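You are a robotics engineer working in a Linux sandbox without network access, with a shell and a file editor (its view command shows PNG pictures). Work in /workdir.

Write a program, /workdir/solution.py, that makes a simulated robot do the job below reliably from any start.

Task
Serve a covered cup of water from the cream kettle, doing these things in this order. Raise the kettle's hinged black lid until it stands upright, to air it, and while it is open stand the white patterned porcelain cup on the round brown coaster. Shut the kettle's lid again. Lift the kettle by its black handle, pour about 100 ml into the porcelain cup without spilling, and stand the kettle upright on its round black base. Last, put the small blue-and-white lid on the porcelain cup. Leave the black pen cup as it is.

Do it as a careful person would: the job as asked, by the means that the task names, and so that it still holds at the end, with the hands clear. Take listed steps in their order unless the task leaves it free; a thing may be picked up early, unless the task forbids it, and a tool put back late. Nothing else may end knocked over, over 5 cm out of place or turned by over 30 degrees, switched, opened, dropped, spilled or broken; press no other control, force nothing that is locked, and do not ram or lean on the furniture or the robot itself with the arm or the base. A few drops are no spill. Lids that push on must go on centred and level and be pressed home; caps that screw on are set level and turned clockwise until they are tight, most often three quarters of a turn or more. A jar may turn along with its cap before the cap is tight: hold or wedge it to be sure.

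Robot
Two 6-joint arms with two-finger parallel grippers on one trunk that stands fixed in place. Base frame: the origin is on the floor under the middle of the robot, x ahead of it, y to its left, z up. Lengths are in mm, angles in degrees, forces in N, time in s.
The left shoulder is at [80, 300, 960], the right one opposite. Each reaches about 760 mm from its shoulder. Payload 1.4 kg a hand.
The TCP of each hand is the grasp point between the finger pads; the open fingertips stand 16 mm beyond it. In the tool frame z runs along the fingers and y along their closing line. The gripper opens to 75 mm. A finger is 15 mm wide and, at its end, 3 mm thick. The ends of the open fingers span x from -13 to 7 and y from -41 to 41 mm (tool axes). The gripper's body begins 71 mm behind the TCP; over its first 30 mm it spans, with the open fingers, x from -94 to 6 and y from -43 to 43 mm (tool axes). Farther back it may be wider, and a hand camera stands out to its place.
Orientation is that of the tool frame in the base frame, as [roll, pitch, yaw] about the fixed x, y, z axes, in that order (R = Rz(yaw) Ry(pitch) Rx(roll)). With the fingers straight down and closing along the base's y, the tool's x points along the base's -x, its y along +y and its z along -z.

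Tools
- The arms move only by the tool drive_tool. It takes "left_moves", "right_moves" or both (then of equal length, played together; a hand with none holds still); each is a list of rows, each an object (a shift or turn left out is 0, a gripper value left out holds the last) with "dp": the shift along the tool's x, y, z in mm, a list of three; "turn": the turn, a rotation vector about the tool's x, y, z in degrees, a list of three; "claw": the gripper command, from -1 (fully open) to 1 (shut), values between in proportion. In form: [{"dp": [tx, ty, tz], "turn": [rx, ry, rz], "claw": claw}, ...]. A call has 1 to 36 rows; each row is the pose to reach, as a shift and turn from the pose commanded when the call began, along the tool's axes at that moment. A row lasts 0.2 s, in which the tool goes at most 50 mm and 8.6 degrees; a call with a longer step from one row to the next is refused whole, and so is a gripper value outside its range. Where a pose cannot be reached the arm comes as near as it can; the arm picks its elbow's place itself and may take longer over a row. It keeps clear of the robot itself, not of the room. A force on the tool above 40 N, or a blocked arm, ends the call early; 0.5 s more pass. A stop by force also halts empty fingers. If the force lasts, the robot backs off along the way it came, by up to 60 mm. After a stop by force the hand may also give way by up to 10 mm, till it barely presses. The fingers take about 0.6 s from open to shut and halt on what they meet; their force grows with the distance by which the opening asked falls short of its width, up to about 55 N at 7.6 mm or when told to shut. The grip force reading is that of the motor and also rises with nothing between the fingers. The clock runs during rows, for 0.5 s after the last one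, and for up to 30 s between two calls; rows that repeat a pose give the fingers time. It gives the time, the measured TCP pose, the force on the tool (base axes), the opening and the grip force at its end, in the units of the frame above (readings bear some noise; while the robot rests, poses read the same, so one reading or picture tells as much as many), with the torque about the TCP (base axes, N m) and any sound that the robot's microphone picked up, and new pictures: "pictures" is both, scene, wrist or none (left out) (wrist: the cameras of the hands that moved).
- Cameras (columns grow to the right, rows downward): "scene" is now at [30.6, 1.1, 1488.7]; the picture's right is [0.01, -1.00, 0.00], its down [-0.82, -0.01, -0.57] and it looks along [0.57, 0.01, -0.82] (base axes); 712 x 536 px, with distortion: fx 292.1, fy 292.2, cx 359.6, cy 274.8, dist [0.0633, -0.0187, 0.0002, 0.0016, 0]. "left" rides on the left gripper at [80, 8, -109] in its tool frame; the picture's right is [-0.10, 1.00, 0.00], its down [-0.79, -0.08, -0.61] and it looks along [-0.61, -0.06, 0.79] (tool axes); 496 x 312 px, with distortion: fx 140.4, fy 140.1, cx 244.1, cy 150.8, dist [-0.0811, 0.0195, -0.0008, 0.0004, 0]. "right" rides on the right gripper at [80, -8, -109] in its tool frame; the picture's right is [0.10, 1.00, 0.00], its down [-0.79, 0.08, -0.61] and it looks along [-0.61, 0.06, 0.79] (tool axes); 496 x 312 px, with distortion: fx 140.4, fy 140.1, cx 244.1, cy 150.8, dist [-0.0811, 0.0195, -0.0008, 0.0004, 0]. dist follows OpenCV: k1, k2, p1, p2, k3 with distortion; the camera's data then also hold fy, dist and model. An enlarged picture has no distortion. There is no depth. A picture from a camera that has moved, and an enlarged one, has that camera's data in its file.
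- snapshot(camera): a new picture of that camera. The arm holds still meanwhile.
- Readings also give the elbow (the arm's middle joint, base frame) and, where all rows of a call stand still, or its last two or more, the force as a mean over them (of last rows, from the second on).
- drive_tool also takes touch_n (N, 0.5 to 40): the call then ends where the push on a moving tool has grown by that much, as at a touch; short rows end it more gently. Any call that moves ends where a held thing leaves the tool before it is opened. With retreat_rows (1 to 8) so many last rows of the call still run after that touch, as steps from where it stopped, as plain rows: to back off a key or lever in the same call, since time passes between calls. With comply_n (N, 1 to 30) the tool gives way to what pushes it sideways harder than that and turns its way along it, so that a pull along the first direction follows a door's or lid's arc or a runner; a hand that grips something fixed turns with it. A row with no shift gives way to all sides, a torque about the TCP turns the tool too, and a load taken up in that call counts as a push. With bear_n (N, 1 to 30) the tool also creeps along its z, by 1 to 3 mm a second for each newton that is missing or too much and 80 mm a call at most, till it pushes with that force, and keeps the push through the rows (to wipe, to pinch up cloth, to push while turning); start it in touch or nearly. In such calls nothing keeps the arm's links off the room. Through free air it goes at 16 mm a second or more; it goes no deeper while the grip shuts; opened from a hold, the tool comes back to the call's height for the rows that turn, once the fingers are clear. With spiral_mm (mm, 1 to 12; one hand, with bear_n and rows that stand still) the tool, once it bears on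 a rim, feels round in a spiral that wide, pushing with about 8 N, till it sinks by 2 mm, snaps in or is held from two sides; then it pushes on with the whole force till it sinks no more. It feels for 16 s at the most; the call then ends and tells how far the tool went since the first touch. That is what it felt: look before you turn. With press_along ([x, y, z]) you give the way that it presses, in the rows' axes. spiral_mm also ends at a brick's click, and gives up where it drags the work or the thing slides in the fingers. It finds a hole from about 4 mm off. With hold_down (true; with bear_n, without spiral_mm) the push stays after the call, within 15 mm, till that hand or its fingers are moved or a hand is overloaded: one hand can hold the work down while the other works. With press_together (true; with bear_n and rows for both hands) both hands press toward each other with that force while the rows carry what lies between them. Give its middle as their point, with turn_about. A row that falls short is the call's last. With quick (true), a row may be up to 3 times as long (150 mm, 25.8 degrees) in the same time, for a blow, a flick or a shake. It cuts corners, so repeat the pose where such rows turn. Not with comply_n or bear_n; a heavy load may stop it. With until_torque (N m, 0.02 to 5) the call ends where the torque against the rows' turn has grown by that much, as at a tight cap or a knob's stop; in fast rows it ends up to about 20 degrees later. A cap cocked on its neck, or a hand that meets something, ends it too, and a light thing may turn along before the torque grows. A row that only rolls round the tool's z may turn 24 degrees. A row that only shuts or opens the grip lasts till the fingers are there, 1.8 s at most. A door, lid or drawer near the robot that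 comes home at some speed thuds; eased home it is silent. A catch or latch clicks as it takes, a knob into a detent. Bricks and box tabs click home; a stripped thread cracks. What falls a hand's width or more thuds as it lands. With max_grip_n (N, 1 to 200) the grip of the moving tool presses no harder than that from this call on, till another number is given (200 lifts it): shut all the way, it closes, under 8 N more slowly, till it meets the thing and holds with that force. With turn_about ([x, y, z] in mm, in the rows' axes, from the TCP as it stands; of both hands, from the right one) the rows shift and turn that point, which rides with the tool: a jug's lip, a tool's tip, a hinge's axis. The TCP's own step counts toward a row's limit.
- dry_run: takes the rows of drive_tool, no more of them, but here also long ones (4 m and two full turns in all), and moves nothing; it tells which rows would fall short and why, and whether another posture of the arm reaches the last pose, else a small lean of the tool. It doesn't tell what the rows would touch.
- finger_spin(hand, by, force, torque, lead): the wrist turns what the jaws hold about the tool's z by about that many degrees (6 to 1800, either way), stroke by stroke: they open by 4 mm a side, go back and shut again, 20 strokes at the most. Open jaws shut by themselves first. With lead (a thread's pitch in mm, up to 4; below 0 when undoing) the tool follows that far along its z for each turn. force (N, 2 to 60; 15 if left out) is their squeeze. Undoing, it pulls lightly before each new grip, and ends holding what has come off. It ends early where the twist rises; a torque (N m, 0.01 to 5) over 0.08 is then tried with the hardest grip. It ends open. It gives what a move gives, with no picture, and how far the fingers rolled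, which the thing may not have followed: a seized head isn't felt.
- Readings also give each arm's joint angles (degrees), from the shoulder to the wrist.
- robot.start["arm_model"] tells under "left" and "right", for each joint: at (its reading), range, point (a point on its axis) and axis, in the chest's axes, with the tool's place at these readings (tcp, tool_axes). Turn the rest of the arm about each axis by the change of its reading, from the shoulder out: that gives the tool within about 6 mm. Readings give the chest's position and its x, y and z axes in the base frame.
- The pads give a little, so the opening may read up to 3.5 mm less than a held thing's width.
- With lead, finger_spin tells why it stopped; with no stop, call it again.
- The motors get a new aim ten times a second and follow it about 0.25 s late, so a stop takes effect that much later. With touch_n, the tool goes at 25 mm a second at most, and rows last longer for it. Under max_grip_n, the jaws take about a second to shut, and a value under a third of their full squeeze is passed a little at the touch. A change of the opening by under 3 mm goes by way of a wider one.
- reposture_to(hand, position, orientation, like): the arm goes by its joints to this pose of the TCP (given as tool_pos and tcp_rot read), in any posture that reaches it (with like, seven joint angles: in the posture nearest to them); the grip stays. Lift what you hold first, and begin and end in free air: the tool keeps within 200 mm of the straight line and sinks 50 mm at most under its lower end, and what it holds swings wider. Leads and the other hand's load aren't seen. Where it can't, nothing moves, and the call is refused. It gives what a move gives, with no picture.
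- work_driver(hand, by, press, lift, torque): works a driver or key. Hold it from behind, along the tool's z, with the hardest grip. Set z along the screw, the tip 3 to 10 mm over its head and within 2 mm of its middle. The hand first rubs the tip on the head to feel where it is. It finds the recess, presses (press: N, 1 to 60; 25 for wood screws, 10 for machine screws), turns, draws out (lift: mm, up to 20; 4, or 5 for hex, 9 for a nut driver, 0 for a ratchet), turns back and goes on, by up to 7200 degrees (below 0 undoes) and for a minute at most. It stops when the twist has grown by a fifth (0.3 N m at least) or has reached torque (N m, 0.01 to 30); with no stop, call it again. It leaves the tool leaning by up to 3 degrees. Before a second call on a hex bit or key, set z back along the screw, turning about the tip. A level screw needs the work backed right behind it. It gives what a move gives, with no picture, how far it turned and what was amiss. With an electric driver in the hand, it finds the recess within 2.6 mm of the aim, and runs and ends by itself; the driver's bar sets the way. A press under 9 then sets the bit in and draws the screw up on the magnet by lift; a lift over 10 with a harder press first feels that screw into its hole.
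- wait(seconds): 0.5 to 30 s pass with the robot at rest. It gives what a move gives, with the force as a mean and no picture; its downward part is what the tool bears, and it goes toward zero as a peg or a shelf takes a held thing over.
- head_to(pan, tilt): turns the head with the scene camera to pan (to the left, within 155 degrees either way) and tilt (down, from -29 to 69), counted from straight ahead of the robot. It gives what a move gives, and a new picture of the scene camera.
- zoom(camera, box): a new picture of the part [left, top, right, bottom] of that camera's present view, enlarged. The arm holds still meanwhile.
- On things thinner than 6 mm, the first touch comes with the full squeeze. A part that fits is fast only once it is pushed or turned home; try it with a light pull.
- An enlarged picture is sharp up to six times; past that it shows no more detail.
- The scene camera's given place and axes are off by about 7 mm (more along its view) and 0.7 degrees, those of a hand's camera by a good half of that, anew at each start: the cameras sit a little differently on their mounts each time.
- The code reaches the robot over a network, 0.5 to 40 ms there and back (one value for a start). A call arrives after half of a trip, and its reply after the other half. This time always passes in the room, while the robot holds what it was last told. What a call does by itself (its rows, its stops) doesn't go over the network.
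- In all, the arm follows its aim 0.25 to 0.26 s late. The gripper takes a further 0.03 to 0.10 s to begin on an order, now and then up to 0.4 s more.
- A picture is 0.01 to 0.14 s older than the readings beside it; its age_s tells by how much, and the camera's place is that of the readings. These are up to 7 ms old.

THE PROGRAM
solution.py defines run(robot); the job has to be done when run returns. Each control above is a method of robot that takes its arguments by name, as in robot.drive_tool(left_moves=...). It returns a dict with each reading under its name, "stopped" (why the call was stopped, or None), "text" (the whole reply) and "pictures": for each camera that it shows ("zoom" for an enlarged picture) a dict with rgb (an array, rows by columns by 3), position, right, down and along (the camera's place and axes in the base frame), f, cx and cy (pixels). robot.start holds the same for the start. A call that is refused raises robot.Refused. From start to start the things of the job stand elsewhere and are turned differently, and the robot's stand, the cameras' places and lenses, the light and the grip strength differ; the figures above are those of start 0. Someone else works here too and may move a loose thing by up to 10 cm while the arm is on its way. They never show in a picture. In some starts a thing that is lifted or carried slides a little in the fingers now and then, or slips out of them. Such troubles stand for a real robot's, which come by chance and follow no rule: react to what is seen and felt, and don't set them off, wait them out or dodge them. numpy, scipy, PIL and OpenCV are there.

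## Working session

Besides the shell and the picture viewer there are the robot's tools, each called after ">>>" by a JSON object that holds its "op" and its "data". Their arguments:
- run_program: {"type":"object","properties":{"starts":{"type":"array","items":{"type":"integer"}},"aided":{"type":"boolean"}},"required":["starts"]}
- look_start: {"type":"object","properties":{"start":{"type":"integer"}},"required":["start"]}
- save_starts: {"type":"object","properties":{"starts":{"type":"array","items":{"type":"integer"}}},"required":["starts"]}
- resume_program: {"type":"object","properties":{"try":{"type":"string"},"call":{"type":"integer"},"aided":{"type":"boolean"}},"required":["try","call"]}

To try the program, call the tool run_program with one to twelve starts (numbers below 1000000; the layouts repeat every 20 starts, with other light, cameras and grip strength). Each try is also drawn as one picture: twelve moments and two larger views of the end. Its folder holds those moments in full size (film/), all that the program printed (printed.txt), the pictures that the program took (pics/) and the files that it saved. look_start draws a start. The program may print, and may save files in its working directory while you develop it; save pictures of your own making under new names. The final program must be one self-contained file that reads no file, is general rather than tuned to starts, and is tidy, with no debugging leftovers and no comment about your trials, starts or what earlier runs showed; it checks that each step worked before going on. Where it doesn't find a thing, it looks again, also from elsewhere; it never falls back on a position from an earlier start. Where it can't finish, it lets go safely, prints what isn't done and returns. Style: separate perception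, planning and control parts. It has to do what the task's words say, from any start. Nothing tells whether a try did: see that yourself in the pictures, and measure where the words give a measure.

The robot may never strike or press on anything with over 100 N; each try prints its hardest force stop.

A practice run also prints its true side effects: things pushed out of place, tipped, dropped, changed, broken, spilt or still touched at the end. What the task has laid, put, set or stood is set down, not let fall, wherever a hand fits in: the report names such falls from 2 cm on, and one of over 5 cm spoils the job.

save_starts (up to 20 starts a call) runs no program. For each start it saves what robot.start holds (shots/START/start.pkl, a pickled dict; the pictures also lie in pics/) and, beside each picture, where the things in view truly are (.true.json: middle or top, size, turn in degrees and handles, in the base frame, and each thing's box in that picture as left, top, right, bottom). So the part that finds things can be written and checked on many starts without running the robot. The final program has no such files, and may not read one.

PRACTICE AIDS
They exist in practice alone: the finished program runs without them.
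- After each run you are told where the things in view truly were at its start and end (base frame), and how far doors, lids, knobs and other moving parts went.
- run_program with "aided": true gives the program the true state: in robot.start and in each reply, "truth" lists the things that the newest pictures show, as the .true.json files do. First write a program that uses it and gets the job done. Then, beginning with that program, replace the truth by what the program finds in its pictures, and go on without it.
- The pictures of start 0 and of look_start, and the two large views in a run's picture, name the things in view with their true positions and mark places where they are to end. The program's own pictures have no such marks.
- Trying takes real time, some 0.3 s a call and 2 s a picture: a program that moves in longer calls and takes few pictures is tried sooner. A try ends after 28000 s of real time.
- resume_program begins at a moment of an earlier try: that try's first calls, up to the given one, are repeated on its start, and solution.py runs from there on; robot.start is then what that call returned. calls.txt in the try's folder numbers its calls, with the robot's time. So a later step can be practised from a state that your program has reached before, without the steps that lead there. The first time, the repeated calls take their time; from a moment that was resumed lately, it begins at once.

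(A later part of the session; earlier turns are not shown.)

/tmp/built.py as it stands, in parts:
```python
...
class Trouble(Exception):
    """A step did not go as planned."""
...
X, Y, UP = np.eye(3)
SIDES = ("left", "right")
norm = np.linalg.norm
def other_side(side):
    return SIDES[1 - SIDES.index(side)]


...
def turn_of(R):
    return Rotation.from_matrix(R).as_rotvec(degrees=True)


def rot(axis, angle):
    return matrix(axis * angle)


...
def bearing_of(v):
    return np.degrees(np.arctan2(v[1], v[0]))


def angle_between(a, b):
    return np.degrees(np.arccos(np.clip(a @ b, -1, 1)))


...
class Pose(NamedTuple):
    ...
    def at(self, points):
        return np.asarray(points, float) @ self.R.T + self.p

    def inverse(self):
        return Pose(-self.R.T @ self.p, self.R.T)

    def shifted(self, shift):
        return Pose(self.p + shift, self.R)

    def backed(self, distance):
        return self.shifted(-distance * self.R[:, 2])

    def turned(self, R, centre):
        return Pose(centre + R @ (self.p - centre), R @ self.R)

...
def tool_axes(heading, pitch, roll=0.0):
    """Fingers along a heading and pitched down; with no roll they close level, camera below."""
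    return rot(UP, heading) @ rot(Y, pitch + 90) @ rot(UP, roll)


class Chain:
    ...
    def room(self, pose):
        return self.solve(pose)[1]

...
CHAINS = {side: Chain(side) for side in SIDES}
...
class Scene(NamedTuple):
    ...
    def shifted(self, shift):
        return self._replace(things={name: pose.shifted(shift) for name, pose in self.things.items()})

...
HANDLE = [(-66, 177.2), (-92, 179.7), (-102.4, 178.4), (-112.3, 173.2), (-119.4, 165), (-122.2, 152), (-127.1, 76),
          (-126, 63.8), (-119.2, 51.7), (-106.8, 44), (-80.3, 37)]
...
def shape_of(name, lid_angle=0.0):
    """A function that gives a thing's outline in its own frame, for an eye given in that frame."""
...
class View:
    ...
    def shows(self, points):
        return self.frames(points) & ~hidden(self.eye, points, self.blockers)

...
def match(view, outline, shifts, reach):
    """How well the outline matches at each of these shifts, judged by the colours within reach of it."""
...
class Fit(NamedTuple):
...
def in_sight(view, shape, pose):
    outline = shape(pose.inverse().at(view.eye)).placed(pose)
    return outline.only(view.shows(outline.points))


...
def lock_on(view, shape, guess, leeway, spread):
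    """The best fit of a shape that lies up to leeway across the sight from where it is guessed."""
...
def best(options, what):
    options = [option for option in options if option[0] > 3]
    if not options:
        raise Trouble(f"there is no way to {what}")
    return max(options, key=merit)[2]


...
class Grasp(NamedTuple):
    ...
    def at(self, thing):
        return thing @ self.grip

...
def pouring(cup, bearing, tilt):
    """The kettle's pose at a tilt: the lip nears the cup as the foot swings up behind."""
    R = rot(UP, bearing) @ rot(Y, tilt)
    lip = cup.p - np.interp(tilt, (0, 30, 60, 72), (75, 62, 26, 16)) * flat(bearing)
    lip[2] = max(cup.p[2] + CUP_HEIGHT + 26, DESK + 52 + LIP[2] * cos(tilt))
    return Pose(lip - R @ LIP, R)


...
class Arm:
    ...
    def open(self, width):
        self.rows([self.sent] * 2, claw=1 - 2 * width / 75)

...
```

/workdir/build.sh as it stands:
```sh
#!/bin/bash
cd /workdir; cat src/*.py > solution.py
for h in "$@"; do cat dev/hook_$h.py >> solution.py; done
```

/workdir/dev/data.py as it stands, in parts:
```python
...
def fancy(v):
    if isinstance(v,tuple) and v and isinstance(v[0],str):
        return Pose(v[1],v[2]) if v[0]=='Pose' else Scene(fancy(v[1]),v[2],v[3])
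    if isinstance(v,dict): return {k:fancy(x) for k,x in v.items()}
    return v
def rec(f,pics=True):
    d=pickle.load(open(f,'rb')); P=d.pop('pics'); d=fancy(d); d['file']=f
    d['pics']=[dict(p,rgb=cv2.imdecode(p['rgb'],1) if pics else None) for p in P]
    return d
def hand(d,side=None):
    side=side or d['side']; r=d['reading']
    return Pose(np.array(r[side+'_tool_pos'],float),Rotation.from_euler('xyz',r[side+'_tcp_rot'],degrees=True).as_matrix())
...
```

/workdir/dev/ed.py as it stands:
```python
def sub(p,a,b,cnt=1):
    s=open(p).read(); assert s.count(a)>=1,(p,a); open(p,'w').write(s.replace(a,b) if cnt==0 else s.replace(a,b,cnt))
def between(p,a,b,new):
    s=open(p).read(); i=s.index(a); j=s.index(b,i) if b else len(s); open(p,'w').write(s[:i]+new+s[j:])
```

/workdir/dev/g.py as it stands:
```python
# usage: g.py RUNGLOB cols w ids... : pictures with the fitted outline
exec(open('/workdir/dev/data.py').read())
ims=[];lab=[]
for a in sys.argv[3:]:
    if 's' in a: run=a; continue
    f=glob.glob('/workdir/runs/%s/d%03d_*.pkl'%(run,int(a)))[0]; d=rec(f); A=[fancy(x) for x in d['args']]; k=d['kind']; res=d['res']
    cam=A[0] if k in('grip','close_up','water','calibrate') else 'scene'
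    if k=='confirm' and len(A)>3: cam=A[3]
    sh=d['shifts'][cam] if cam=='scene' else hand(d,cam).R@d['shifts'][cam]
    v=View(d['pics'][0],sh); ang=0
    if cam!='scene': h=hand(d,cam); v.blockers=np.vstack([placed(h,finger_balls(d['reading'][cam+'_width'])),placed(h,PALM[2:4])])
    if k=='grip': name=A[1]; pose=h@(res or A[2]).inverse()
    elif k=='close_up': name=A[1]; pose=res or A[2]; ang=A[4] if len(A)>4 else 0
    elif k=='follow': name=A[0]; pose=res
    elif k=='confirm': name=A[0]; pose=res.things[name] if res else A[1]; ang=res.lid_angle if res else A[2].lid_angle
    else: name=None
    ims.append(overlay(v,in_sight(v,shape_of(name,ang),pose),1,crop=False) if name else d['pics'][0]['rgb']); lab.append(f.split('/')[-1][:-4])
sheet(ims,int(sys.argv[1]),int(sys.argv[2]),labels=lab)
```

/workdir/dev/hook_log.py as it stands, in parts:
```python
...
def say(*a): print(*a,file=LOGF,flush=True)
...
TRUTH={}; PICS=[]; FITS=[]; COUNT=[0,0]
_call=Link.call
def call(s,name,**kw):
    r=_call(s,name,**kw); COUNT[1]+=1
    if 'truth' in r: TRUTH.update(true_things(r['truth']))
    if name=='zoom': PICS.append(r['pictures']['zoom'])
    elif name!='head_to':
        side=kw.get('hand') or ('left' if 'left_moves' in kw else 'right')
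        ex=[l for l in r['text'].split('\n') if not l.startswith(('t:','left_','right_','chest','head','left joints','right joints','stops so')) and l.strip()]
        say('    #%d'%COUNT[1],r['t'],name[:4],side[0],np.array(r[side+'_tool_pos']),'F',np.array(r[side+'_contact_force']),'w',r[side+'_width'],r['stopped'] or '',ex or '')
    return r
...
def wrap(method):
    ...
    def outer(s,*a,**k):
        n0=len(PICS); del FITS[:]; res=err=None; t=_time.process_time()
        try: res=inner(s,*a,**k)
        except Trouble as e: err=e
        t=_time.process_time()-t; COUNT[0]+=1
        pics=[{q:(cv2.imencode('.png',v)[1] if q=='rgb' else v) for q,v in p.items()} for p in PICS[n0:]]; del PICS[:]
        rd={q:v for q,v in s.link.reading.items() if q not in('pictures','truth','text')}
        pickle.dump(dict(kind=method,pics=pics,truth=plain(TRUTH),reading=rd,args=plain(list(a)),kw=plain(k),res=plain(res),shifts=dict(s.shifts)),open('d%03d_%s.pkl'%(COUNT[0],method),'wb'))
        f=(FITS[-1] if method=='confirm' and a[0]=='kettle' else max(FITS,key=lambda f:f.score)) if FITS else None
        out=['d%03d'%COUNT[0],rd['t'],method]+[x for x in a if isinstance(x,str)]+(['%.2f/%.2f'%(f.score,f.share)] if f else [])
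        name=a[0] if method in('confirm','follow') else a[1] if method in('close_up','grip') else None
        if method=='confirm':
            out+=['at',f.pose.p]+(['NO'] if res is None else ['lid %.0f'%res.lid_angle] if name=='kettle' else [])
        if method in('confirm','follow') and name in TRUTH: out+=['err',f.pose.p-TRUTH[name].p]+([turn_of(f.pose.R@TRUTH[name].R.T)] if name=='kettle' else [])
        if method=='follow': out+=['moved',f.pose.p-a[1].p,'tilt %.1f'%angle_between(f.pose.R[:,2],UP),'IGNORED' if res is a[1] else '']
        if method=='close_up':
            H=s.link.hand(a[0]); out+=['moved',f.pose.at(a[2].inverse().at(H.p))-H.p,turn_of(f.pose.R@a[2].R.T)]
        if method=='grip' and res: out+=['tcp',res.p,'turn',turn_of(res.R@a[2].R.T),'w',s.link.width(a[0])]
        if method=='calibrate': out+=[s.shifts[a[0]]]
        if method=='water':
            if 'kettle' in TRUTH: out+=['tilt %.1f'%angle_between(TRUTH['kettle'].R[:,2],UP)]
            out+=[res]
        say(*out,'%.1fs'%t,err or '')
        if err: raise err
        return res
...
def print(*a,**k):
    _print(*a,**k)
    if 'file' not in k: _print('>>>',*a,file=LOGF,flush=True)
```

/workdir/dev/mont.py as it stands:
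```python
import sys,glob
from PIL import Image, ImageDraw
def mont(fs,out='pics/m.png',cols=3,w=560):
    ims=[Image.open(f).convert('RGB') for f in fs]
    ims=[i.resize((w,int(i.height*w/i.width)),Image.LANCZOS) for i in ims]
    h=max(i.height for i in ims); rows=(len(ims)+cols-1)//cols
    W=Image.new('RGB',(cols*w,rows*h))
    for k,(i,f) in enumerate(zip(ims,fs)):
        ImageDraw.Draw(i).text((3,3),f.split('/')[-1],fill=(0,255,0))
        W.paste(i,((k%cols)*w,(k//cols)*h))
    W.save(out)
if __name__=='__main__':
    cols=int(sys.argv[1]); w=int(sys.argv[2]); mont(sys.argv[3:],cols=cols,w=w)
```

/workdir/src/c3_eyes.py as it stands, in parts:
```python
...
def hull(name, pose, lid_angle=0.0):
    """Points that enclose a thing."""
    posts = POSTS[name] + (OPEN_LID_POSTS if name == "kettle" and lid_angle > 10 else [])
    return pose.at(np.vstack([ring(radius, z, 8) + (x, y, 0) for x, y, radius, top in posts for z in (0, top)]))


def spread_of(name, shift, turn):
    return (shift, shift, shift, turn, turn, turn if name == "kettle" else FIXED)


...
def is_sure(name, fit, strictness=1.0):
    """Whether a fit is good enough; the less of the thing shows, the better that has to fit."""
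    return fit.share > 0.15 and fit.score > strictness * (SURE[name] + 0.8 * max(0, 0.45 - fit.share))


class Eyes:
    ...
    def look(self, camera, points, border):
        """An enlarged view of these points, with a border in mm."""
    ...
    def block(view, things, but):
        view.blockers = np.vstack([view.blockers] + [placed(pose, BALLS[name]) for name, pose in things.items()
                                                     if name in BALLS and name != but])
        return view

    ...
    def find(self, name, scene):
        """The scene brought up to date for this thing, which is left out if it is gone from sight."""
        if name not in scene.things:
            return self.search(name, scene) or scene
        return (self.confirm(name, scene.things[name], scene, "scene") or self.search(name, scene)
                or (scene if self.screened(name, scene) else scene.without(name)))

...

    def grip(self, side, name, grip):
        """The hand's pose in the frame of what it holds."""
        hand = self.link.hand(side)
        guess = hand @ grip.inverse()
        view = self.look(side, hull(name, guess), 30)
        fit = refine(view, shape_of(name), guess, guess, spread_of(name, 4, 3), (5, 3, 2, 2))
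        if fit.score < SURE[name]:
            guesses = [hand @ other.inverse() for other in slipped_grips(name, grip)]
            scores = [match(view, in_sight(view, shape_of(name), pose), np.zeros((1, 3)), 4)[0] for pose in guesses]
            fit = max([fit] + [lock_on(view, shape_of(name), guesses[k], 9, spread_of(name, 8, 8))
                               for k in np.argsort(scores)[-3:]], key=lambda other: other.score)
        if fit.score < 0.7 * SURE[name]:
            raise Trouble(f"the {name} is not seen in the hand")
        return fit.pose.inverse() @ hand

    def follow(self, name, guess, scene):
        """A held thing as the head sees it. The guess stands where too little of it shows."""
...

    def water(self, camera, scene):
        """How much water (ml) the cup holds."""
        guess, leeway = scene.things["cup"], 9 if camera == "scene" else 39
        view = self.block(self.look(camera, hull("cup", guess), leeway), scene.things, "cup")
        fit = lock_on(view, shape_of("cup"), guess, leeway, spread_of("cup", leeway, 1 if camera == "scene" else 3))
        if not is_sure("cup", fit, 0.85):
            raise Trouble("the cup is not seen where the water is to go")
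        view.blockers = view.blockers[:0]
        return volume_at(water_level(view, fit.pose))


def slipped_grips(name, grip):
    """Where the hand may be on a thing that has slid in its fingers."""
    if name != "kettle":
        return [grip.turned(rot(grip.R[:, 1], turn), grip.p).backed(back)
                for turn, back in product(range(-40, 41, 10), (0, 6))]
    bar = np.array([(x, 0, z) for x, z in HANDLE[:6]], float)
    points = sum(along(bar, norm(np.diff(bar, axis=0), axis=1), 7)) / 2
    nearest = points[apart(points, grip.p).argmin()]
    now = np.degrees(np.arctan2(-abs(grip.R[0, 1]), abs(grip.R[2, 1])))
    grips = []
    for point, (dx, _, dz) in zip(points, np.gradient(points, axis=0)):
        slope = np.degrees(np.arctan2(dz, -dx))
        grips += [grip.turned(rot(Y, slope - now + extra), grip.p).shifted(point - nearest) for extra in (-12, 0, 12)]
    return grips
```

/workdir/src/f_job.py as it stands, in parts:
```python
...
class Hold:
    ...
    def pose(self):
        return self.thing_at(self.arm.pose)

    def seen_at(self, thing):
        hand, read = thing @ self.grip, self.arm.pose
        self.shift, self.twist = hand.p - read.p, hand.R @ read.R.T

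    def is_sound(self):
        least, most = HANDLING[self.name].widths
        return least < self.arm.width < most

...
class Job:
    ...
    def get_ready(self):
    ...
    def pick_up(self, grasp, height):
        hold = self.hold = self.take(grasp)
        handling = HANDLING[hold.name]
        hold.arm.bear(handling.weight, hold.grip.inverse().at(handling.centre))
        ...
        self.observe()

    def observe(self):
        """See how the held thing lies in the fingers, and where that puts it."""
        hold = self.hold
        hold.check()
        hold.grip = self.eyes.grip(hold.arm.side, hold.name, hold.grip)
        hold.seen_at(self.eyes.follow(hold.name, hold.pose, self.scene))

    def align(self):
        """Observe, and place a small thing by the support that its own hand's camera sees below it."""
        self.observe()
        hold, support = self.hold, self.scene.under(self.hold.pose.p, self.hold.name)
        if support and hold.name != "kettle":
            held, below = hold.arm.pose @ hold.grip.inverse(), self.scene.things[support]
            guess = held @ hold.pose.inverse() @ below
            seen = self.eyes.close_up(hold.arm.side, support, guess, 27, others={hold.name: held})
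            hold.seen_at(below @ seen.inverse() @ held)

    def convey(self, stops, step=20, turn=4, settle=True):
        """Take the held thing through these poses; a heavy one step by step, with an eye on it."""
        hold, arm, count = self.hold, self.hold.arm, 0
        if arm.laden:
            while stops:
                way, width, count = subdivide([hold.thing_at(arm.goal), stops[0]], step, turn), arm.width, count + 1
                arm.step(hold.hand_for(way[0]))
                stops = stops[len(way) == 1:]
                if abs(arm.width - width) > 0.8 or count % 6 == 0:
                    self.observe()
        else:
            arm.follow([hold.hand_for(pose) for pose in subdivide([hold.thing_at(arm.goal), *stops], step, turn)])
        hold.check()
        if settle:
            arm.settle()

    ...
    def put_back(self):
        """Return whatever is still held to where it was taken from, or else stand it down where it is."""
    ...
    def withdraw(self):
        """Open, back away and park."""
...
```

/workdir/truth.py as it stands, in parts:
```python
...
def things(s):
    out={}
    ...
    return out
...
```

```bash
cd /workdir && ls runs/029_start12 | grep -v '^d[0-9]'; sed -n '138,146p' runs/029_start12/calls.txt | cut -c1-260; grep -A14 '^d054' runs/029_start12/log.txt | cut -c1-100; python3 - <<'EOF'
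exec(open('/workdir/dev/data.py').read())
for k in (54,55,56,62):
    d=rec(glob.glob('/workdir/runs/029_start12/d%03d_*'%k)[0],False); K=d['truth']['kettle']; print(k,K.p,turn_of(K.R))
EOF
```

```text
calls.txt
film
film.png
log.txt
pics
printed.txt
solution.py
138 140.5 s reposture_to
139 141.2 s reposture_to
140 142.0 s reposture_to
141 142.7 s reposture_to
142 143.5 s reposture_to
143 144.2 s reposture_to
144 145.4 s drive_tool
145 147.5 s drive_tool
146 154.7 s drive_tool
d054 135.7 close_up right kettle 0.84/0.62 moved [-0.8 -0.3  0.1] [-0.2 -0.4  0.2] 0.1s 
    #134 137.2 driv r [534.1 -16.5 966.9] F [-5.9 -4.9  3.1] w 45.8  
    #135 138.3 driv r [535.3 -16.5 966.7] F [-3.2 -1.8  0.6] w 25.2  
    #136 139.0 repo r [535.2 -16.9 967.8] F [-5.2 -3.1  0.2] w 25.2  
    #137 139.8 repo r [535.3 -16.9 969. ] F [-3.8 -2.9 -5.4] w 25.2  
    #138 140.5 repo r [535.3 -16.6 970. ] F [-2.7 -2.6 -7.2] w 25.2  
    #139 141.2 repo r [535.5 -16.9 970.9] F [ -3.   -2.2 -10.1] w 25.2  
    #140 142.0 repo r [536.6 -15.7 973.3] F [  0.7   2.3 -18.7] w 25.2  
    #141 142.7 repo r [536.3 -15.4 983.6] F [  1.4   2.6 -16.2] w 25.2  
    #142 143.5 repo r [536.3 -17.9 997.1] F [  0.   -0.2 -11.3] w 39.2  
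>>> While trying to pour the water: the kettle is not in the fingers, which are 39 mm apart.
    #143 144.2 repo r [535.1 -13.  969.2] F [-1.9 -2.  -0.2] w 25.9  
    #144 145.4 driv r [535.5 -14.2 978.3] F [ 0.3  0.5 -3.4] w 46.2  
    #145 147.5 driv r [450.8 -11.5 994.1] F [ 3.4  3.3 -1.7] w 45.8  
    #146 154.7 driv r [ 239.4 -391.  1032.4] F [-1.3  2.  -4.4] w 45.8  
54 [535.  -89.7 779.9] [  0.    0.3 -92.1]
55 [526.1 -84.2 779.9] [  0.1   0.3 -87.6]
56 [526.1 -84.2 779.9] [  0.1   0.3 -87.6]
62 [525.6 -84.4 779.9] [ -0.1   0.3 -87.7]
```

```bash
cd /workdir && python3 - <<'EOF'
exec(open('/workdir/dev/data.py').read())
for run,side,ks in (('029_start12','right',(72,85,135,137,139,141,143)),('029_start3','left',(68,96,105,107,109,111,113,115))):
  for k in ks:
    d=rec(glob.glob('/workdir/runs/%s/d%03d_*'%(run,k))[0],False); K=d['truth']['kettle']; r=d['reading']; h=hand(d,side)
    print(k,K.p,'b%.0f t%.0f'%(bearing_of(K.R[:,1])-90,angle_between(K.R[:,2],UP)),h.p,np.array(r[side+'_joint angles']),'%.0f'%CHAINS[side].room(h),np.array(r[other_side(side)+'_tool_pos']))
EOF
awk '/^d135/,/^d146/' runs/029_start12/log.txt | grep -v '^d' | cut -c1-110 | awk 'NR<9 || NR>28' | head -30; python3 dev/mont.py 2 700 runs/029_start3/film/$(ls runs/029_start3/film | sed -n 11p) runs/029_start12/film/$(ls runs/029_start12/film | sed -n 9p); ls runs/029_start3/film
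```

```text
72 [ 276.3 -109.2  832.6] b-60 t2 [ 229.3  -43.6 1019.5] [ 89.4  -2.2   0.  164.3 -76.8 150.9 -90.7] 21 [ 236.2  388.9 1028.5]
85 [234.9 -48.2 924.6] b-59 t72 [ 308.  -172.3 1064.9] [ 27.3 -64.2   0.  168.8 -23.4  86.9 -11.8] 12 [ 388.7 -162.5 1117. ]
135 [264.  -74.5 851.7] b-60 t14 [ 237.2  -52.1 1054.2] [ 84.3 -16.7   0.  168.7 -75.9 137.3 -80.1] 13 [ 388.3 -163.2 1116.8]
137 [ 274.5 -112.5  828.5] b-59 t1 [ 232.9  -44.  1016.9] [ 85.5  -6.3   0.  170.4 -79.7 137.7 -88.1] 9 [ 388.2 -163.2 1116.8]
139 [ 334.3 -105.8  826.5] b-66 t1 [ 303.4  -34.9 1016.8] [ 70.3   2.9   0.  161.3 -79.2 129.5 -87.3] 17 [ 388.3 -163.2 1116.8]
141 [ 427.3 -124.9  827.4] b-76 t1 [ 408.7  -53.1 1017.9] [ 52.3  13.7   0.  147.8 -76.6 121.9 -86.9] 22 [ 388.2 -163.4 1116.7]
143 [ 426.9 -124.6  826.9] b-76 t1 [ 408.7  -53.1 1017.9] [ 52.3  13.7   0.  147.8 -76.6 121.9 -86.9] 22 [ 388.2 -163.4 1116.7]
68 [365.5  61.3 837.4] b40 t1 [ 306.8    5.2 1028.1] [ 62.7  -3.    0.  161.6 -70.7 104.5 -93.3] 27 [ 235.7 -387.2 1027.9]
96 [310.9   3.4 952. ] b44 t85 [ 438.2  114.2 1052.4] [ 15.4  -2.8   0.  150.3 -69.5  62.3   2.7] 37 [ 497.8   58.5 1083.7]
105 [316.1  11.9 853.7] b48 t30 [ 333.    25.2 1058.4] [ 50.   -9.3   0.  161.5 -73.4  88.  -61. ] 27 [ 497.3   59.  1083.2]
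107 [312.3  37.4 801. ] b48 t24 [ 331.    16.4 1005. ] [ 52.1  -0.9   0.  162.7 -74.6  89.8 -67.5] 25 [ 497.3   58.9 1083.2]
109 [364.3   9.4 847.7] b52 t23 [ 383.2   -9.1 1053.3] [ 49.1  -0.5   0.  146.4 -59.4  90.4 -68. ] 57 [ 497.2   59.1 1083. ]
111 [364.3   9.  847.9] b52 t23 [ 383.2   -9.1 1053.3] [ 49.1  -0.5   0.  146.4 -59.4  90.4 -68. ] 57 [ 497.2   59.1 1083. ]
113 [375.3   5.2 874.5] b53 t24 [ 401.5  -11.4 1079.8] [ 47.6  -2.6   0.  139.3 -49.2  90.5 -66.7] 71 [ 506.    61.7 1089.5]
115 [369.2  -0.1 877. ] b51 t29 [ 385.    12.6 1084.5] [ 45.7  -4.4   0.  148.7 -65.   87.6 -62.7] 46 [ 499.2   66.1 1090.2]
    #326 257.2 repo r [ 235.6  -50.4 1047.3] F [ 1.8 -0.9 -5.3] w 23.1  
    #327 257.9 repo r [ 234.8  -48.  1034.3] F [ 2.  -2.3 -4.3] w 23.1  
    #328 258.7 repo r [ 232.9  -44.  1016.9] F [ 0.3 -0.5 -3.3] w 23.1  
>>> While trying to pour the water: the right arm does not reach.
    #331 260.4 repo r [ 232.3  -42.9 1018.7] F [  0.8   4.3 -11.2] w 23.1  
    #332 261.1 repo r [ 231.6  -43.1 1014.4] F [ 0.8  0.  -8.5] w 23.1  
    #333 261.9 repo r [ 251.4  -39.9 1018.5] F [-1.3 -3.1 -7.5] w 23.1  
    #334 262.7 repo r [ 269.2  -39.2 1017.4] F [-1.2 -2.7 -8.7] w 23.1  
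00_0s.png
01_15s.png
02_43s.png
03_67s.png
04_83s.png
05_101s.png
06_126s.png
07_150s.png
08_177s.png
09_208s.png
10_262s.png
11_293s.png
```

View /workdir/pics/m.png

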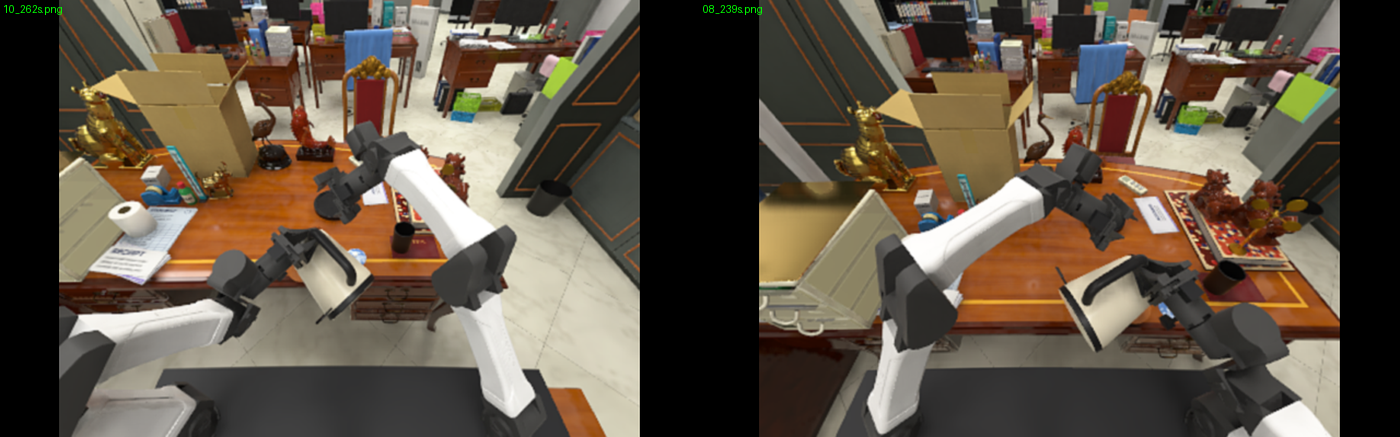

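```bash
cd /workdir && python3 - <<'EOF'
exec(open('dev/ed.py').read())
p='src/c3_eyes.py'
between(p,'    def grip(self','    def water(self','''    def grip(self, side, name, grip):
        """The hand's pose in the frame of the small thing that it holds."""
        hand = self.link.hand(side)
        guesses = [hand @ other.inverse() for other in slipped_grips(name, grip)]
        fit = track(self.look(side, hull(name, guesses[0]), 30), name, guesses, 6)
        if not is_sure(name, fit, 0.8):
            raise Trouble(f"the {name} is not seen in the hand")
        return fit.pose.inverse() @ hand

    def follow(self, name, guesses, scene):
        """A held thing as the head sees it, or None where too little of it shows. The likeliest guess comes first."""
        view = self.block(self.look("scene", hull(name, guesses[0]), 60), scene.things, name)
        fit = track(view, name, guesses, 18)
        return fit.pose if is_sure(name, fit) else None

''')
between(p,'def slipped_grips',None,'''def track(view, name, guesses, leeway):
    """Fit a thing at the first guess; unless that fits well, try the others that match best."""
    shape, spread = shape_of(name), spread_of(name, leeway, 6)
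    fits = [lock_on(view, shape, guesses[0], leeway, spread)]
    if not is_sure(name, fits[0], 1.2):
        shifts = np.array(list(product((-6, 0, 6), repeat=2))) @ view.axes[:2]
        scores = [match(view, in_sight(view, shape, pose), shifts, 4).max() for pose in guesses]
        fits += [lock_on(view, shape, guesses[k], leeway, spread) for k in np.argsort(scores)[-5:]]
    return max(fits, key=lambda fit: fit.score)


def slipped_grips(name, grip):
    """The grip, then where else the hand may be on a thing that has slid in its fingers."""
    if name != "kettle":
        return [grip] + [grip.turned(rot(grip.R[:, 1], turn), grip.p).backed(back)
                         for turn, back in product(range(-40, 41, 10), (0, 6))]
    shifts = [np.array([x, grip.p[1], z]) - grip.p for x, z in [(-78, 178)] + HANDLE[1:6]]
    return [grip] + [grip.turned(rot(Y, nod) @ rot(UP, swing), grip.p).shifted(shift)
                     for shift, nod, swing in product(shifts, range(-70, 51, 10), (-12, 0, 12))]


''')
p='src/f_job.py'
sub(p,'''    def is_sound(self):''','''    def slid_to(self, thing):
        """Like seen_at, but a change of the thing's slant, or a jump, is put down to the grip."""
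        grip = thing.inverse() @ self.pose @ self.grip
        self.grip = grip if norm(grip.p - self.grip.p) > 16 else Pose(self.grip.p, grip.R)
        self.seen_at(thing)

    def is_sound(self):''')
between(p,'''        hold.grip = self.eyes.grip(''','''    def align''','''        if hold.name == "kettle":
            guesses = [hold.pose @ hold.grip @ grip.inverse() for grip in slipped_grips(hold.name, hold.grip)]
            seen = self.eyes.follow(hold.name, guesses, self.scene)
            if seen is None:
                raise Trouble("the kettle is not seen in the hand")
            hold.slid_to(seen)
        else:
            hold.grip = self.eyes.grip(hold.arm.side, hold.name, hold.grip)
            hold.seen_at(self.eyes.follow(hold.name, [hold.pose], self.scene) or hold.pose)

''')
sub(p,'count % 6 == 0','count % 4 == 0')
p='dev/hook_log.py'
between(p,"        f=(FITS[-1]","        if method=='grip' and res","""        f=(FITS[-1] if method=='confirm' and a[0]=='kettle' else max(FITS,key=lambda f:f.score)) if FITS else Fit(0.,Pose(np.zeros(3)),0.)
        out=['d%03d'%COUNT[0],rd['t'],method]+[x for x in a if isinstance(x,str)]+['%.2f/%.2f'%(f.score,f.share)]
        name=a[0] if method in('confirm','follow') else a[1] if method in('close_up','grip') else None
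        if method=='confirm':
            out+=['at',f.pose.p]+(['NO'] if res is None else ['lid %.0f'%res.lid_angle] if name=='kettle' else [])
        if method in('confirm','follow') and name in TRUTH: out+=['err',f.pose.p-TRUTH[name].p]+([turn_of(f.pose.R@TRUTH[name].R.T)] if name=='kettle' else [])
        if method=='follow': out+=['moved',f.pose.p-a[1][0].p,turn_of(a[1][0].R.T@f.pose.R),'tilt %.1f'%angle_between(f.pose.R[:,2],UP),'IGNORED' if res is None else '']
        if method=='close_up':
            H=s.link.hand(a[0]); out+=['moved',f.pose.at(a[2].inverse().at(H.p))-H.p,turn_of(f.pose.R@a[2].R.T)]
""")
sub(p,"'w',r[side+'_width'],","'w',r[side+'_width'],r[side+'_finger_force'],")
sub(p,"    r=_call(s,name,**kw); COUNT[1]+=1","""    try: r=_call(s,name,**kw)
    except Trouble as e: say('    #refused',name,e); raise
    COUNT[1]+=1""")
sub('dev/g.py',"name=A[0]; pose=res","name=A[0]; pose=res or fancy(A[1][0])")
EOF
cat > dev/hook_exp.py <<'EOF'

def run(robot):
    J=Job(robot); J.get_ready()
    V=[(-75,6.5,2),(-75,0,2),(-75,13,2),(-75,4,12),(-75,2,24),(-81,0,7),(-81,10,12),(-74,-4,7)]
    k=int(abs(robot.start['pictures']['scene']['f'])*10)%len(V); V=V[k:]+V[:k]
    for u,depth,slant in V[:6]:
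        K=J.scene.things['kettle']; opts=[]
        for side,hand in product(SIDES,(1,-1)):
            grip=Pose(np.array([u,0,178.]),tool_axes(-hand*(90-slant),0,hand*90)).backed(-depth)
            g=Grasp(side,grip,-85*UP,'kettle'); cup=Pose(K.at([152,0,8]))
            opts.append((min(CHAINS[side].room(g.at(pouring(cup,bearing_of(K.R[:,0]),t))) for t in (0,40,72)),g))
        room,g=max(opts,key=lambda o:o[0])
        if room<8: print('skip',u,depth,slant); continue
        try:
            J.pick_up(g,45); b=bearing_of(K.R[:,0])
            def tg(): return TRUTH['kettle'].inverse()@J.link.hand(g.side)
            J.convey([pouring(cup,b,0)]); J.observe(); g0=tg(); w0=J.hold.arm.width; h0=J.eyes.look(g.side,hull('kettle',J.hold.pose),0); cv2.imwrite('v_%d_%d_%d_a.png'%(-u,depth,slant),h0.rgb[:,:,::-1])
            J.convey([pouring(cup,b,t) for t in (30,60,74)]); J.observe(); g1=tg()
            for t in (73,74,73,74,73,74): J.convey([pouring(cup,b,t)],settle=False)
            J.observe(); g2=tg(); w2=J.hold.arm.width
            J.convey([pouring(cup,b,t) for t in (60,30,0)]); J.observe(); g3=tg(); h0=J.eyes.look(g.side,hull('kettle',J.hold.pose),0); cv2.imwrite('v_%d_%d_%d_b.png'%(-u,depth,slant),h0.rgb[:,:,::-1])
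            open('res.txt','a').write(' '.join(map(str,[(u,depth,slant),g.side[0],*[turn_of(x.R@g0.R.T) for x in (g1,g2,g3)],g3.p-g0.p,w0,w2,J.hold.arm.width,J.link.reading[g.side+'_finger_force']]))+'\n')
        except Trouble as e:
            print(u,depth,slant,e)
            for c in ('scene',g.side): J.link.call('snapshot',camera=c)
            J.link.call('wait',seconds=2)
        J.put_back(); J.withdraw(); J.scene=J.eyes.find('kettle',J.scene)
        if 'kettle' not in J.scene.things: return
EOF
sed -i "s/    elif name!='head_to':/    elif name not in('head_to','snapshot','wait'):/" dev/hook_log.py
./build.sh log exp
```

```text
(no output)
```

>>> {"op": "run_program", "data": {"starts": [3,12,1,6,5,15], "aided": true}}

```text
start 3: the program ran to its end; ended at 285 s after 269 calls; force stops 0; side effects: none; picture: runs/030_start3/film.png
truly, at the start (base frame, mm): kettle lid middle [661.0, 317.0, 979.0], turned to -0.0 degrees (shut 0.0, open 82.0); porcelain cup middle [626.0, 38.0, 823.0], turned 7.0 degrees; coaster middle [480.0, 161.0, 784.0], turned -138.0 degrees; kettle middle [660.0, 289.0, 878.0], turned -90.0 degrees; kettle base top [790.0, 74.0, 797.0], turned 180.0 degrees; cup lid middle [516.0, -15.0, 796.0], turned 9.0 degrees; kettle switch middle [563.0, 265.0, 802.0], turned to -0.0 degrees (shut 0.0, open 14.0); notebook middle [565.0, -235.0, 783.0], turned -90.0 degrees; pen cup middle [565.0, -185.0, 836.0], turned -90.0 degrees; brass windmill middle [685.0, -300.0, 921.0], turned -125.0 degrees; windmill rotor middle [672.0, -291.0, 1011.0], turned to 0.0 degrees (shut 0.0, open 360.0); guardian lion middle [785.0, -404.0, 907.0], turned 2.0 degrees; sample album middle [825.0, -350.0, 807.0],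 turned -93.0 degrees
truly, at the end (base frame, mm): kettle lid middle [617.0, 341.0, 979.0], turned to -0.0 degrees (shut 0.0, open 82.0); porcelain cup middle [626.0, 38.0, 823.0], turned 7.0 degrees; coaster middle [480.0, 161.0, 784.0], turned -138.0 degrees; kettle middle [591.0, 329.0, 878.0], turned -154.0 degrees; kettle base top [790.0, 74.0, 797.0], turned 180.0 degrees; cup lid middle [516.0, -15.0, 796.0], turned 9.0 degrees; kettle switch middle [527.0, 405.0, 802.0], turned to 0.0 degrees (shut 0.0, open 14.0); pen cup middle [565.0, -185.0, 836.0], turned -90.0 degrees; notebook middle [565.0, -235.0, 783.0], turned -90.0 degrees; windmill rotor middle [672.0, -291.0, 1011.0], turned to 0.0 degrees (shut 0.0, open 360.0)
truly, parts that move: kettle lid turns from 0 (shut) to 82 (open) degrees: -0 at the start, -0 to -0 on the way, -0 at the end; kettle switch turns from 0 (shut) to 14 (open) degrees: -0 at the start, -0 to -0 on the way, 0 at the end; windmill rotor turns from 0 (shut) to 360 (open) degrees: 0 at the start, 0 to 0 on the way, 0 at the end; front carton flap turns from 0 (shut) to 190 (open) degrees: 92 at the start, 92 to 92 on the way, 92 at the end; tape roll turns from 0 (shut) to 360 (open) degrees: 0 at the start, 0 to 0 on the way, 0 at the end
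[ WARN:0@127.664] global loadsave.cpp:1063 imwrite_ Unsupported depth image for selected encoder is fallbacked to CV_8U.
-75 4 12 the kettle is not seen in the hand
While putting the kettle back: the kettle is not seen in the hand.
While putting the kettle back: the kettle is not seen in the hand.
While putting the kettle back: the kettle is not seen in the hand.
skip -75 2 24
-81 0 7 the kettle is not in the fingers, which are 0 mm apart
-81 10 12 the kettle is not in the fingers, which are 0 mm apart
-74 -4 7 the kettle is not in the fingers, which are 0 mm apart
-75 6.5 2 the kettle is not in the fingers, which are 0 mm apart

start 12: the program ran to its end; ended at 259 s after 297 calls; force stops 0; side effects: kettle tipped; spilled 250 ml or g; something was spilt; picture: runs/030_start12/film.png
truly, at the start (base frame, mm): kettle lid middle [535.0, -89.0, 979.0], turned to -0.0 degrees (shut 0.0, open 82.0); porcelain cup middle [503.0, -275.0, 823.0], turned -73.0 degrees; coaster middle [351.0, -244.0, 784.0], turned 88.0 degrees; kettle middle [535.0, -61.0, 878.0], turned 91.0 degrees; cup lid middle [340.0, -372.0, 796.0], turned 104.0 degrees; receipt pad middle [348.0, 413.0, 798.0], turned -98.0 degrees; envelope middle [350.0, 411.0, 794.0], turned -105.0 degrees; envelope middle [351.0, 409.0, 790.0], turned -110.0 degrees; paper stack middle [484.0, 415.0, 784.0], turned -93.0 degrees; tissue roll middle [505.0, 462.0, 839.0], turned -90.0 degrees; pen cup middle [415.0, -535.0, 836.0], turned -90.0 degrees; balm bottle middle [665.0, 350.0, 832.0], turned -90.0 degrees; desk thermometer middle [685.0, 309.0, 908.0], turned -89.0 degrees; notebook middle [415.0, -585.0, 783.0], turned -90.0 degrees; tape dispenser middle [670.0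, 465.0, 816.0], turned -85.0 degrees; bull figurine middle [717.0, 234.0, 862.0], turned -80.0 degrees
truly, at the end (base frame, mm): kettle lid middle [330.0, -343.0, 841.0], turned to -0.0 degrees (shut 0.0, open 82.0); porcelain cup middle [461.0, -414.0, 826.0], turned -35.0 degrees; coaster middle [342.0, -229.0, 784.0], turned 95.0 degrees; kettle middle [432.0, -343.0, 864.0], turned -79.0 degrees; kettle base top [724.0, -219.0, 797.0], turned -88.0 degrees; cup lid middle [318.0, -399.0, 796.0], turned 117.0 degrees; receipt pad middle [348.0, 413.0, 798.0], turned -98.0 degrees; envelope middle [350.0, 411.0, 794.0], turned -105.0 degrees; envelope middle [351.0, 409.0, 790.0], turned -110.0 degrees; pen cup middle [415.0, -535.0, 836.0], turned -90.0 degrees; ribbon box middle [327.0, 690.0, 972.0], turned -88.0 degrees; top plastic drawer middle [426.0, 653.0, 973.0], slid to 0.0 (shut 0.0, open 220.0); tissue roll middle [505.0, 462.0, 839.0], turned -90.0 degrees; ribbon box middle [327.0, 690.0, 889.0], turned -91.0 degrees; paper stack middle [484.0, 415.0, 784.0], turned -93.0 degrees; drawer tower middle [435.0, 653.0, 915.0], turned -90.0 degrees
truly, parts that move: kettle lid turns from 0 (shut) to 82 (open) degrees: -0 at the start, -0 to -0 on the way, -0 at the end; top plastic drawer slides from 0 (shut) to 220 (open) mm: 0 at the start, 0 to 0 on the way, 0 at the end; kettle switch turns from 0 (shut) to 14 (open) degrees: -0 at the start, -0 to -0 on the way, 0 at the end; middle plastic drawer slides from 0 (shut) to 220 (open) mm: 0 at the start, 0 to 0 on the way, 0 at the end
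[ WARN:0@114.091] global loadsave.cpp:1063 imwrite_ Unsupported depth image for selected encoder is fallbacked to CV_8U.
-75 0 2 the kettle is not in the fingers, which are 36 mm apart
-75 13 2 the kettle is not in the fingers, which are 36 mm apart
While putting the kettle back: the kettle is not seen in the hand.
While putting the kettle back: the kettle is not seen in the hand.
While putting the kettle back: the kettle is not seen in the hand.

start 1: the program ran to its end; ended at 134 s after 153 calls; force stops 0; side effects: kettle tipped; spilled 261 ml or g; something was spilt; picture: runs/030_start1/film.png
truly, at the start (base frame, mm): kettle lid middle [661.0, 67.0, 979.0], turned to -0.0 degrees (shut 0.0, open 82.0); porcelain cup middle [731.0, -277.0, 823.0], turned -78.0 degrees; coaster middle [556.0, -150.0, 784.0], turned -180.0 degrees; kettle middle [660.0, 39.0, 878.0], turned -90.0 degrees; kettle base top [750.0, -110.0, 797.0], turned 90.0 degrees; cup lid middle [473.0, -291.0, 796.0], turned -108.0 degrees; pen cup middle [565.0, -435.0, 836.0], turned -90.0 degrees; receipt pad middle [498.0, 513.0, 798.0], turned -98.0 degrees; envelope middle [500.0, 511.0, 794.0], turned -105.0 degrees; envelope middle [501.0, 509.0, 790.0], turned -110.0 degrees; notebook middle [565.0, -485.0, 783.0], turned -90.0 degrees; paper stack middle [634.0, 515.0, 784.0], turned -93.0 degrees; kettle switch middle [563.0, 15.0, 802.0], turned to -0.0 degrees (shut 0.0, open 14.0); tissue roll middle [655.0, 562.0, 839.0], turned -90.0 degrees; brass windmill middle [685.0, -550.0, 921.0], turned -125.0 degrees; windmill rotor middle [672.0, -541.0, 1011.0], turned to 0.0 degrees (shut 0.0, open 360.0)
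truly, at the end (base frame, mm): kettle lid middle [504.0, 355.0, 841.0], turned to -0.0 degrees (shut 0.0, open 82.0); porcelain cup middle [731.0, -277.0, 823.0], turned -78.0 degrees; coaster middle [556.0, -150.0, 784.0], turned -180.0 degrees; kettle middle [490.0, 254.0, 864.0], turned -177.0 degrees; kettle base top [750.0, -110.0, 797.0], turned 90.0 degrees; cup lid middle [473.0, -291.0, 796.0], turned -108.0 degrees; receipt pad middle [498.0, 513.0, 798.0], turned -98.0 degrees; envelope middle [500.0, 511.0, 794.0], turned -105.0 degrees; kettle switch middle [432.0, 164.0, 799.0], turned to 0.0 degrees (shut 0.0, open 14.0); envelope middle [501.0, 509.0, 790.0], turned -110.0 degrees; pen cup middle [565.0, -435.0, 836.0], turned -90.0 degrees; notebook middle [565.0, -485.0, 783.0], turned -90.0 degrees
truly, parts that move: kettle lid turns from 0 (shut) to 82 (open) degrees: -0 at the start, -0 to -0 on the way, -0 at the end; kettle switch turns from 0 (shut) to 14 (open) degrees: -0 at the start, -0 to -0 on the way, 0 at the end; windmill rotor turns from 0 (shut) to 360 (open) degrees: 0 at the start, 0 to 0 on the way, 0 at the end; front carton flap turns from 0 (shut) to 190 (open) degrees: 92 at the start, 92 to 92 on the way, 92 at the end
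[ WARN:0@128.635] global loadsave.cpp:1063 imwrite_ Unsupported depth image for selected encoder is fallbacked to CV_8U.
While putting the kettle back: the kettle is not seen in the hand.
While putting the kettle back: the kettle is not seen in the hand.
While putting the kettle back: the kettle is not seen in the hand.

start 6: the program ran to its end; ended at 153 s after 91 calls; force stops 0; side effects: none; picture: runs/030_start6/film.png
truly, at the start (base frame, mm): kettle lid middle [711.0, 267.0, 979.0], turned to -0.0 degrees (shut 0.0, open 82.0); porcelain cup middle [664.0, -100.0, 823.0], turned 47.0 degrees; coaster middle [551.0, 41.0, 784.0], turned -10.0 degrees; kettle middle [710.0, 239.0, 878.0], turned -90.0 degrees; kettle base top [800.0, 90.0, 797.0], turned 90.0 degrees; cup lid middle [527.0, -96.0, 796.0], turned 109.0 degrees; pen cup middle [615.0, -235.0, 836.0], turned -90.0 degrees; notebook middle [615.0, -285.0, 783.0], turned -90.0 degrees; kettle switch middle [613.0, 215.0, 802.0], turned to -0.0 degrees (shut 0.0, open 14.0); brass windmill middle [735.0, -350.0, 921.0], turned -125.0 degrees; windmill rotor middle [722.0, -341.0, 1011.0], turned to 0.0 degrees (shut 0.0, open 360.0); right shallow desk drawer middle [735.0, -245.0, 661.0], slid to 0.0 (shut 0.0, open 360.0)
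truly, at the end (base frame, mm): kettle lid middle [711.0, 267.0, 979.0], turned to -0.0 degrees (shut 0.0, open 82.0); porcelain cup middle [664.0, -100.0, 823.0], turned 47.0 degrees; coaster middle [551.0, 41.0, 784.0], turned -10.0 degrees; kettle middle [710.0, 239.0, 878.0], turned -90.0 degrees; kettle base top [800.0, 90.0, 797.0], turned 90.0 degrees; cup lid middle [527.0, -96.0, 796.0], turned 109.0 degrees
truly, parts that move: kettle lid turns from 0 (shut) to 82 (open) degrees: -0 at the start, -0 to -0 on the way, -0 at the end; kettle switch turns from 0 (shut) to 14 (open) degrees: -0 at the start, -0 to -0 on the way, -0 at the end; windmill rotor turns from 0 (shut) to 360 (open) degrees: 0 at the start, 0 to 0 on the way, 0 at the end; right shallow desk drawer slides from 0 (shut) to 360 (open) mm: 0 at the start, 0 to 0 on the way, 0 at the end
-75 6.5 2 the left hand's camera does not find the kettle
-75 0 2 the left hand's camera does not find the kettle
-75 13 2 the left hand's camera does not find the kettle
-75 4 12 the left hand's camera does not find the kettle
-75 2 24 the left hand's camera does not find the kettle
-81 0 7 the left hand's camera does not find the kettle

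start 5: the program ran to its end; ended at 130 s after 147 calls; force stops 0; side effects: kettle tipped; spilled 261 ml or g; something was spilt; picture: runs/030_start5/film.png
truly, at the start (base frame, mm): kettle lid middle [661.0, 117.0, 979.0], turned to -0.0 degrees (shut 0.0, open 82.0); porcelain cup middle [698.0, -235.0, 823.0], turned 35.0 degrees; coaster middle [550.0, -80.0, 784.0], turned -90.0 degrees; kettle middle [660.0, 89.0, 878.0], turned -90.0 degrees; kettle base top [750.0, -60.0, 797.0], turned 90.0 degrees; cup lid middle [518.0, -214.0, 796.0], turned 8.0 degrees; pen cup middle [565.0, -385.0, 836.0], turned -90.0 degrees; notebook middle [565.0, -435.0, 783.0], turned -90.0 degrees; receipt pad middle [498.0, 563.0, 798.0], turned -98.0 degrees; envelope middle [500.0, 561.0, 794.0], turned -105.0 degrees; envelope middle [501.0, 559.0, 790.0], turned -110.0 degrees; kettle switch middle [563.0, 65.0, 802.0], turned to -0.0 degrees (shut 0.0, open 14.0); brass windmill middle [685.0, -500.0, 921.0], turned -125.0 degrees; windmill rotor middle [672.0, -491.0, 1011.0], turned to 0.0 degrees (shut 0.0, open 360.0); paper stack middle [634.0, 565.0, 784.0], turned -93.0 degrees; tissue roll middle [655.0, 612.0, 839.0], turned -90.0 degrees
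truly, at the end (base frame, mm): kettle lid middle [692.0, 429.0, 837.0], turned to 0.0 degrees (shut 0.0, open 82.0); porcelain cup middle [698.0, -235.0, 823.0], turned 35.0 degrees; coaster middle [550.0, -80.0, 784.0], turned -90.0 degrees; kettle middle [746.0, 339.0, 836.0], turned 14.0 degrees; kettle base top [750.0, -60.0, 797.0], turned 90.0 degrees; cup lid middle [518.0, -214.0, 796.0], turned 8.0 degrees; pen cup middle [565.0, -385.0, 836.0], turned -90.0 degrees; receipt pad middle [498.0, 563.0, 798.0], turned -98.0 degrees; envelope middle [500.0, 561.0, 794.0], turned -105.0 degrees; envelope middle [501.0, 559.0, 790.0], turned -110.0 degrees; notebook middle [565.0, -435.0, 783.0], turned -90.0 degrees
truly, parts that move: kettle lid turns from 0 (shut) to 82 (open) degrees: -0 at the start, -0 to -0 on the way, 0 at the end; kettle switch turns from 0 (shut) to 14 (open) degrees: -0 at the start, -0 to -0 on the way, 0 at the end; windmill rotor turns from 0 (shut) to 360 (open) degrees: 0 at the start, 0 to 0 on the way, 0 at the end; front carton flap turns from 0 (shut) to 190 (open) degrees: 92 at the start, 92 to 92 on the way, 92 at the end
[ WARN:0@109.501] global loadsave.cpp:1063 imwrite_ Unsupported depth image for selected encoder is fallbacked to CV_8U.
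-75 4 12 the kettle is not seen in the hand
While putting the kettle back: the kettle is not seen in the hand.
While putting the kettle back: the kettle is not seen in the hand.
While putting the kettle back: the kettle is not seen in the hand.

start 15: the program ran to its end; ended at 374 s after 408 calls; force stops 0; side effects: none; picture: runs/030_start15/film.png
truly, at the start (base frame, mm): kettle lid middle [611.0, -33.0, 979.0], turned to -0.0 degrees (shut 0.0, open 82.0); porcelain cup middle [611.0, -368.0, 823.0], turned 142.0 degrees; coaster middle [443.0, -247.0, 784.0], turned -176.0 degrees; kettle middle [610.0, -61.0, 878.0], turned -90.0 degrees; kettle base top [828.0, -212.0, 797.0], turned -81.0 degrees; cup lid middle [438.0, -387.0, 796.0], turned -16.0 degrees; receipt pad middle [448.0, 413.0, 798.0], turned -98.0 degrees; envelope middle [450.0, 411.0, 794.0], turned -105.0 degrees; envelope middle [451.0, 409.0, 790.0], turned -110.0 degrees; paper stack middle [584.0, 415.0, 784.0], turned -93.0 degrees; kettle switch middle [513.0, -85.0, 802.0], turned to -0.0 degrees (shut 0.0, open 14.0); pen cup middle [515.0, -535.0, 836.0], turned -90.0 degrees; tissue roll middle [605.0, 462.0, 839.0], turned -90.0 degrees; notebook middle [515.0, -585.0, 783.0], turned -90.0 degrees; middle plastic drawer middle [526.0, 653.0, 890.0], slid to 0.0 (shut 0.0, open 220.0); balm bottle middle [765.0, 350.0, 832.0], turned -90.0 degrees
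truly, at the end (base frame, mm): kettle lid middle [515.0, -137.0, 979.0], turned to -0.0 degrees (shut 0.0, open 82.0); porcelain cup middle [611.0, -368.0, 823.0], turned 142.0 degrees; coaster middle [441.0, -251.0, 784.0], turned -178.0 degrees; kettle middle [519.0, -165.0, 878.0], turned -81.0 degrees; kettle base top [828.0, -212.0, 797.0], turned -81.0 degrees; cup lid middle [438.0, -387.0, 796.0], turned -16.0 degrees; receipt pad middle [448.0, 413.0, 798.0], turned -98.0 degrees; envelope middle [450.0, 411.0, 794.0], turned -105.0 degrees; envelope middle [451.0, 409.0, 790.0], turned -110.0 degrees; kettle switch middle [428.0, -203.0, 802.0], turned to 0.0 degrees (shut 0.0, open 14.0); ribbon box middle [427.0, 690.0, 972.0], turned -88.0 degrees; pen cup middle [515.0, -535.0, 836.0], turned -90.0 degrees; ribbon box middle [427.0, 690.0, 889.0], turned -91.0 degrees; top plastic drawer middle [526.0, 653.0, 973.0], slid to 0.0 (shut 0.0, open 220.0); ballpoint pen middle [482.0, 681.0, 879.0], turned -92.0 degrees; middle plastic drawer middle [526.0, 653.0, 890.0], slid to 0.0 (shut 0.0, open 220.0)
truly, parts that move: kettle lid turns from 0 (shut) to 82 (open) degrees: -0 at the start, -0 to -0 on the way, -0 at the end; kettle switch turns from 0 (shut) to 14 (open) degrees: -0 at the start, -0 to -0 on the way, 0 at the end; middle plastic drawer slides from 0 (shut) to 220 (open) mm: 0 at the start, 0 to 0 on the way, 0 at the end; top plastic drawer slides from 0 (shut) to 220 (open) mm: 0 at the start, 0 to 0 on the way, 0 at the end; windmill rotor turns from 0 (shut) to 360 (open) degrees: 0 at the start, 0 to 0 on the way, 0 at the end
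[ WARN:0@113.590] global loadsave.cpp:1063 imwrite_ Unsupported depth image for selected encoder is fallbacked to CV_8U.
While putting the kettle back: the kettle is not seen in the hand.
While putting the kettle back: the kettle is not seen in the hand.
While putting the kettle back: the kettle is not seen in the hand.
While putting the kettle back: the kettle is not seen in the hand.
While putting the kettle back: the kettle is not seen in the hand.
While putting the kettle back: the kettle is not seen in the hand.
While putting the kettle back: the kettle is not seen in the hand.
While putting the kettle back: the kettle is not seen in the hand.
While putting the kettle back: the kettle is not seen in the hand.
-75 6.5 2 the right arm does not reach
-75 0 2 the right arm does not reach
-75 13 2 the right arm does not reach
```

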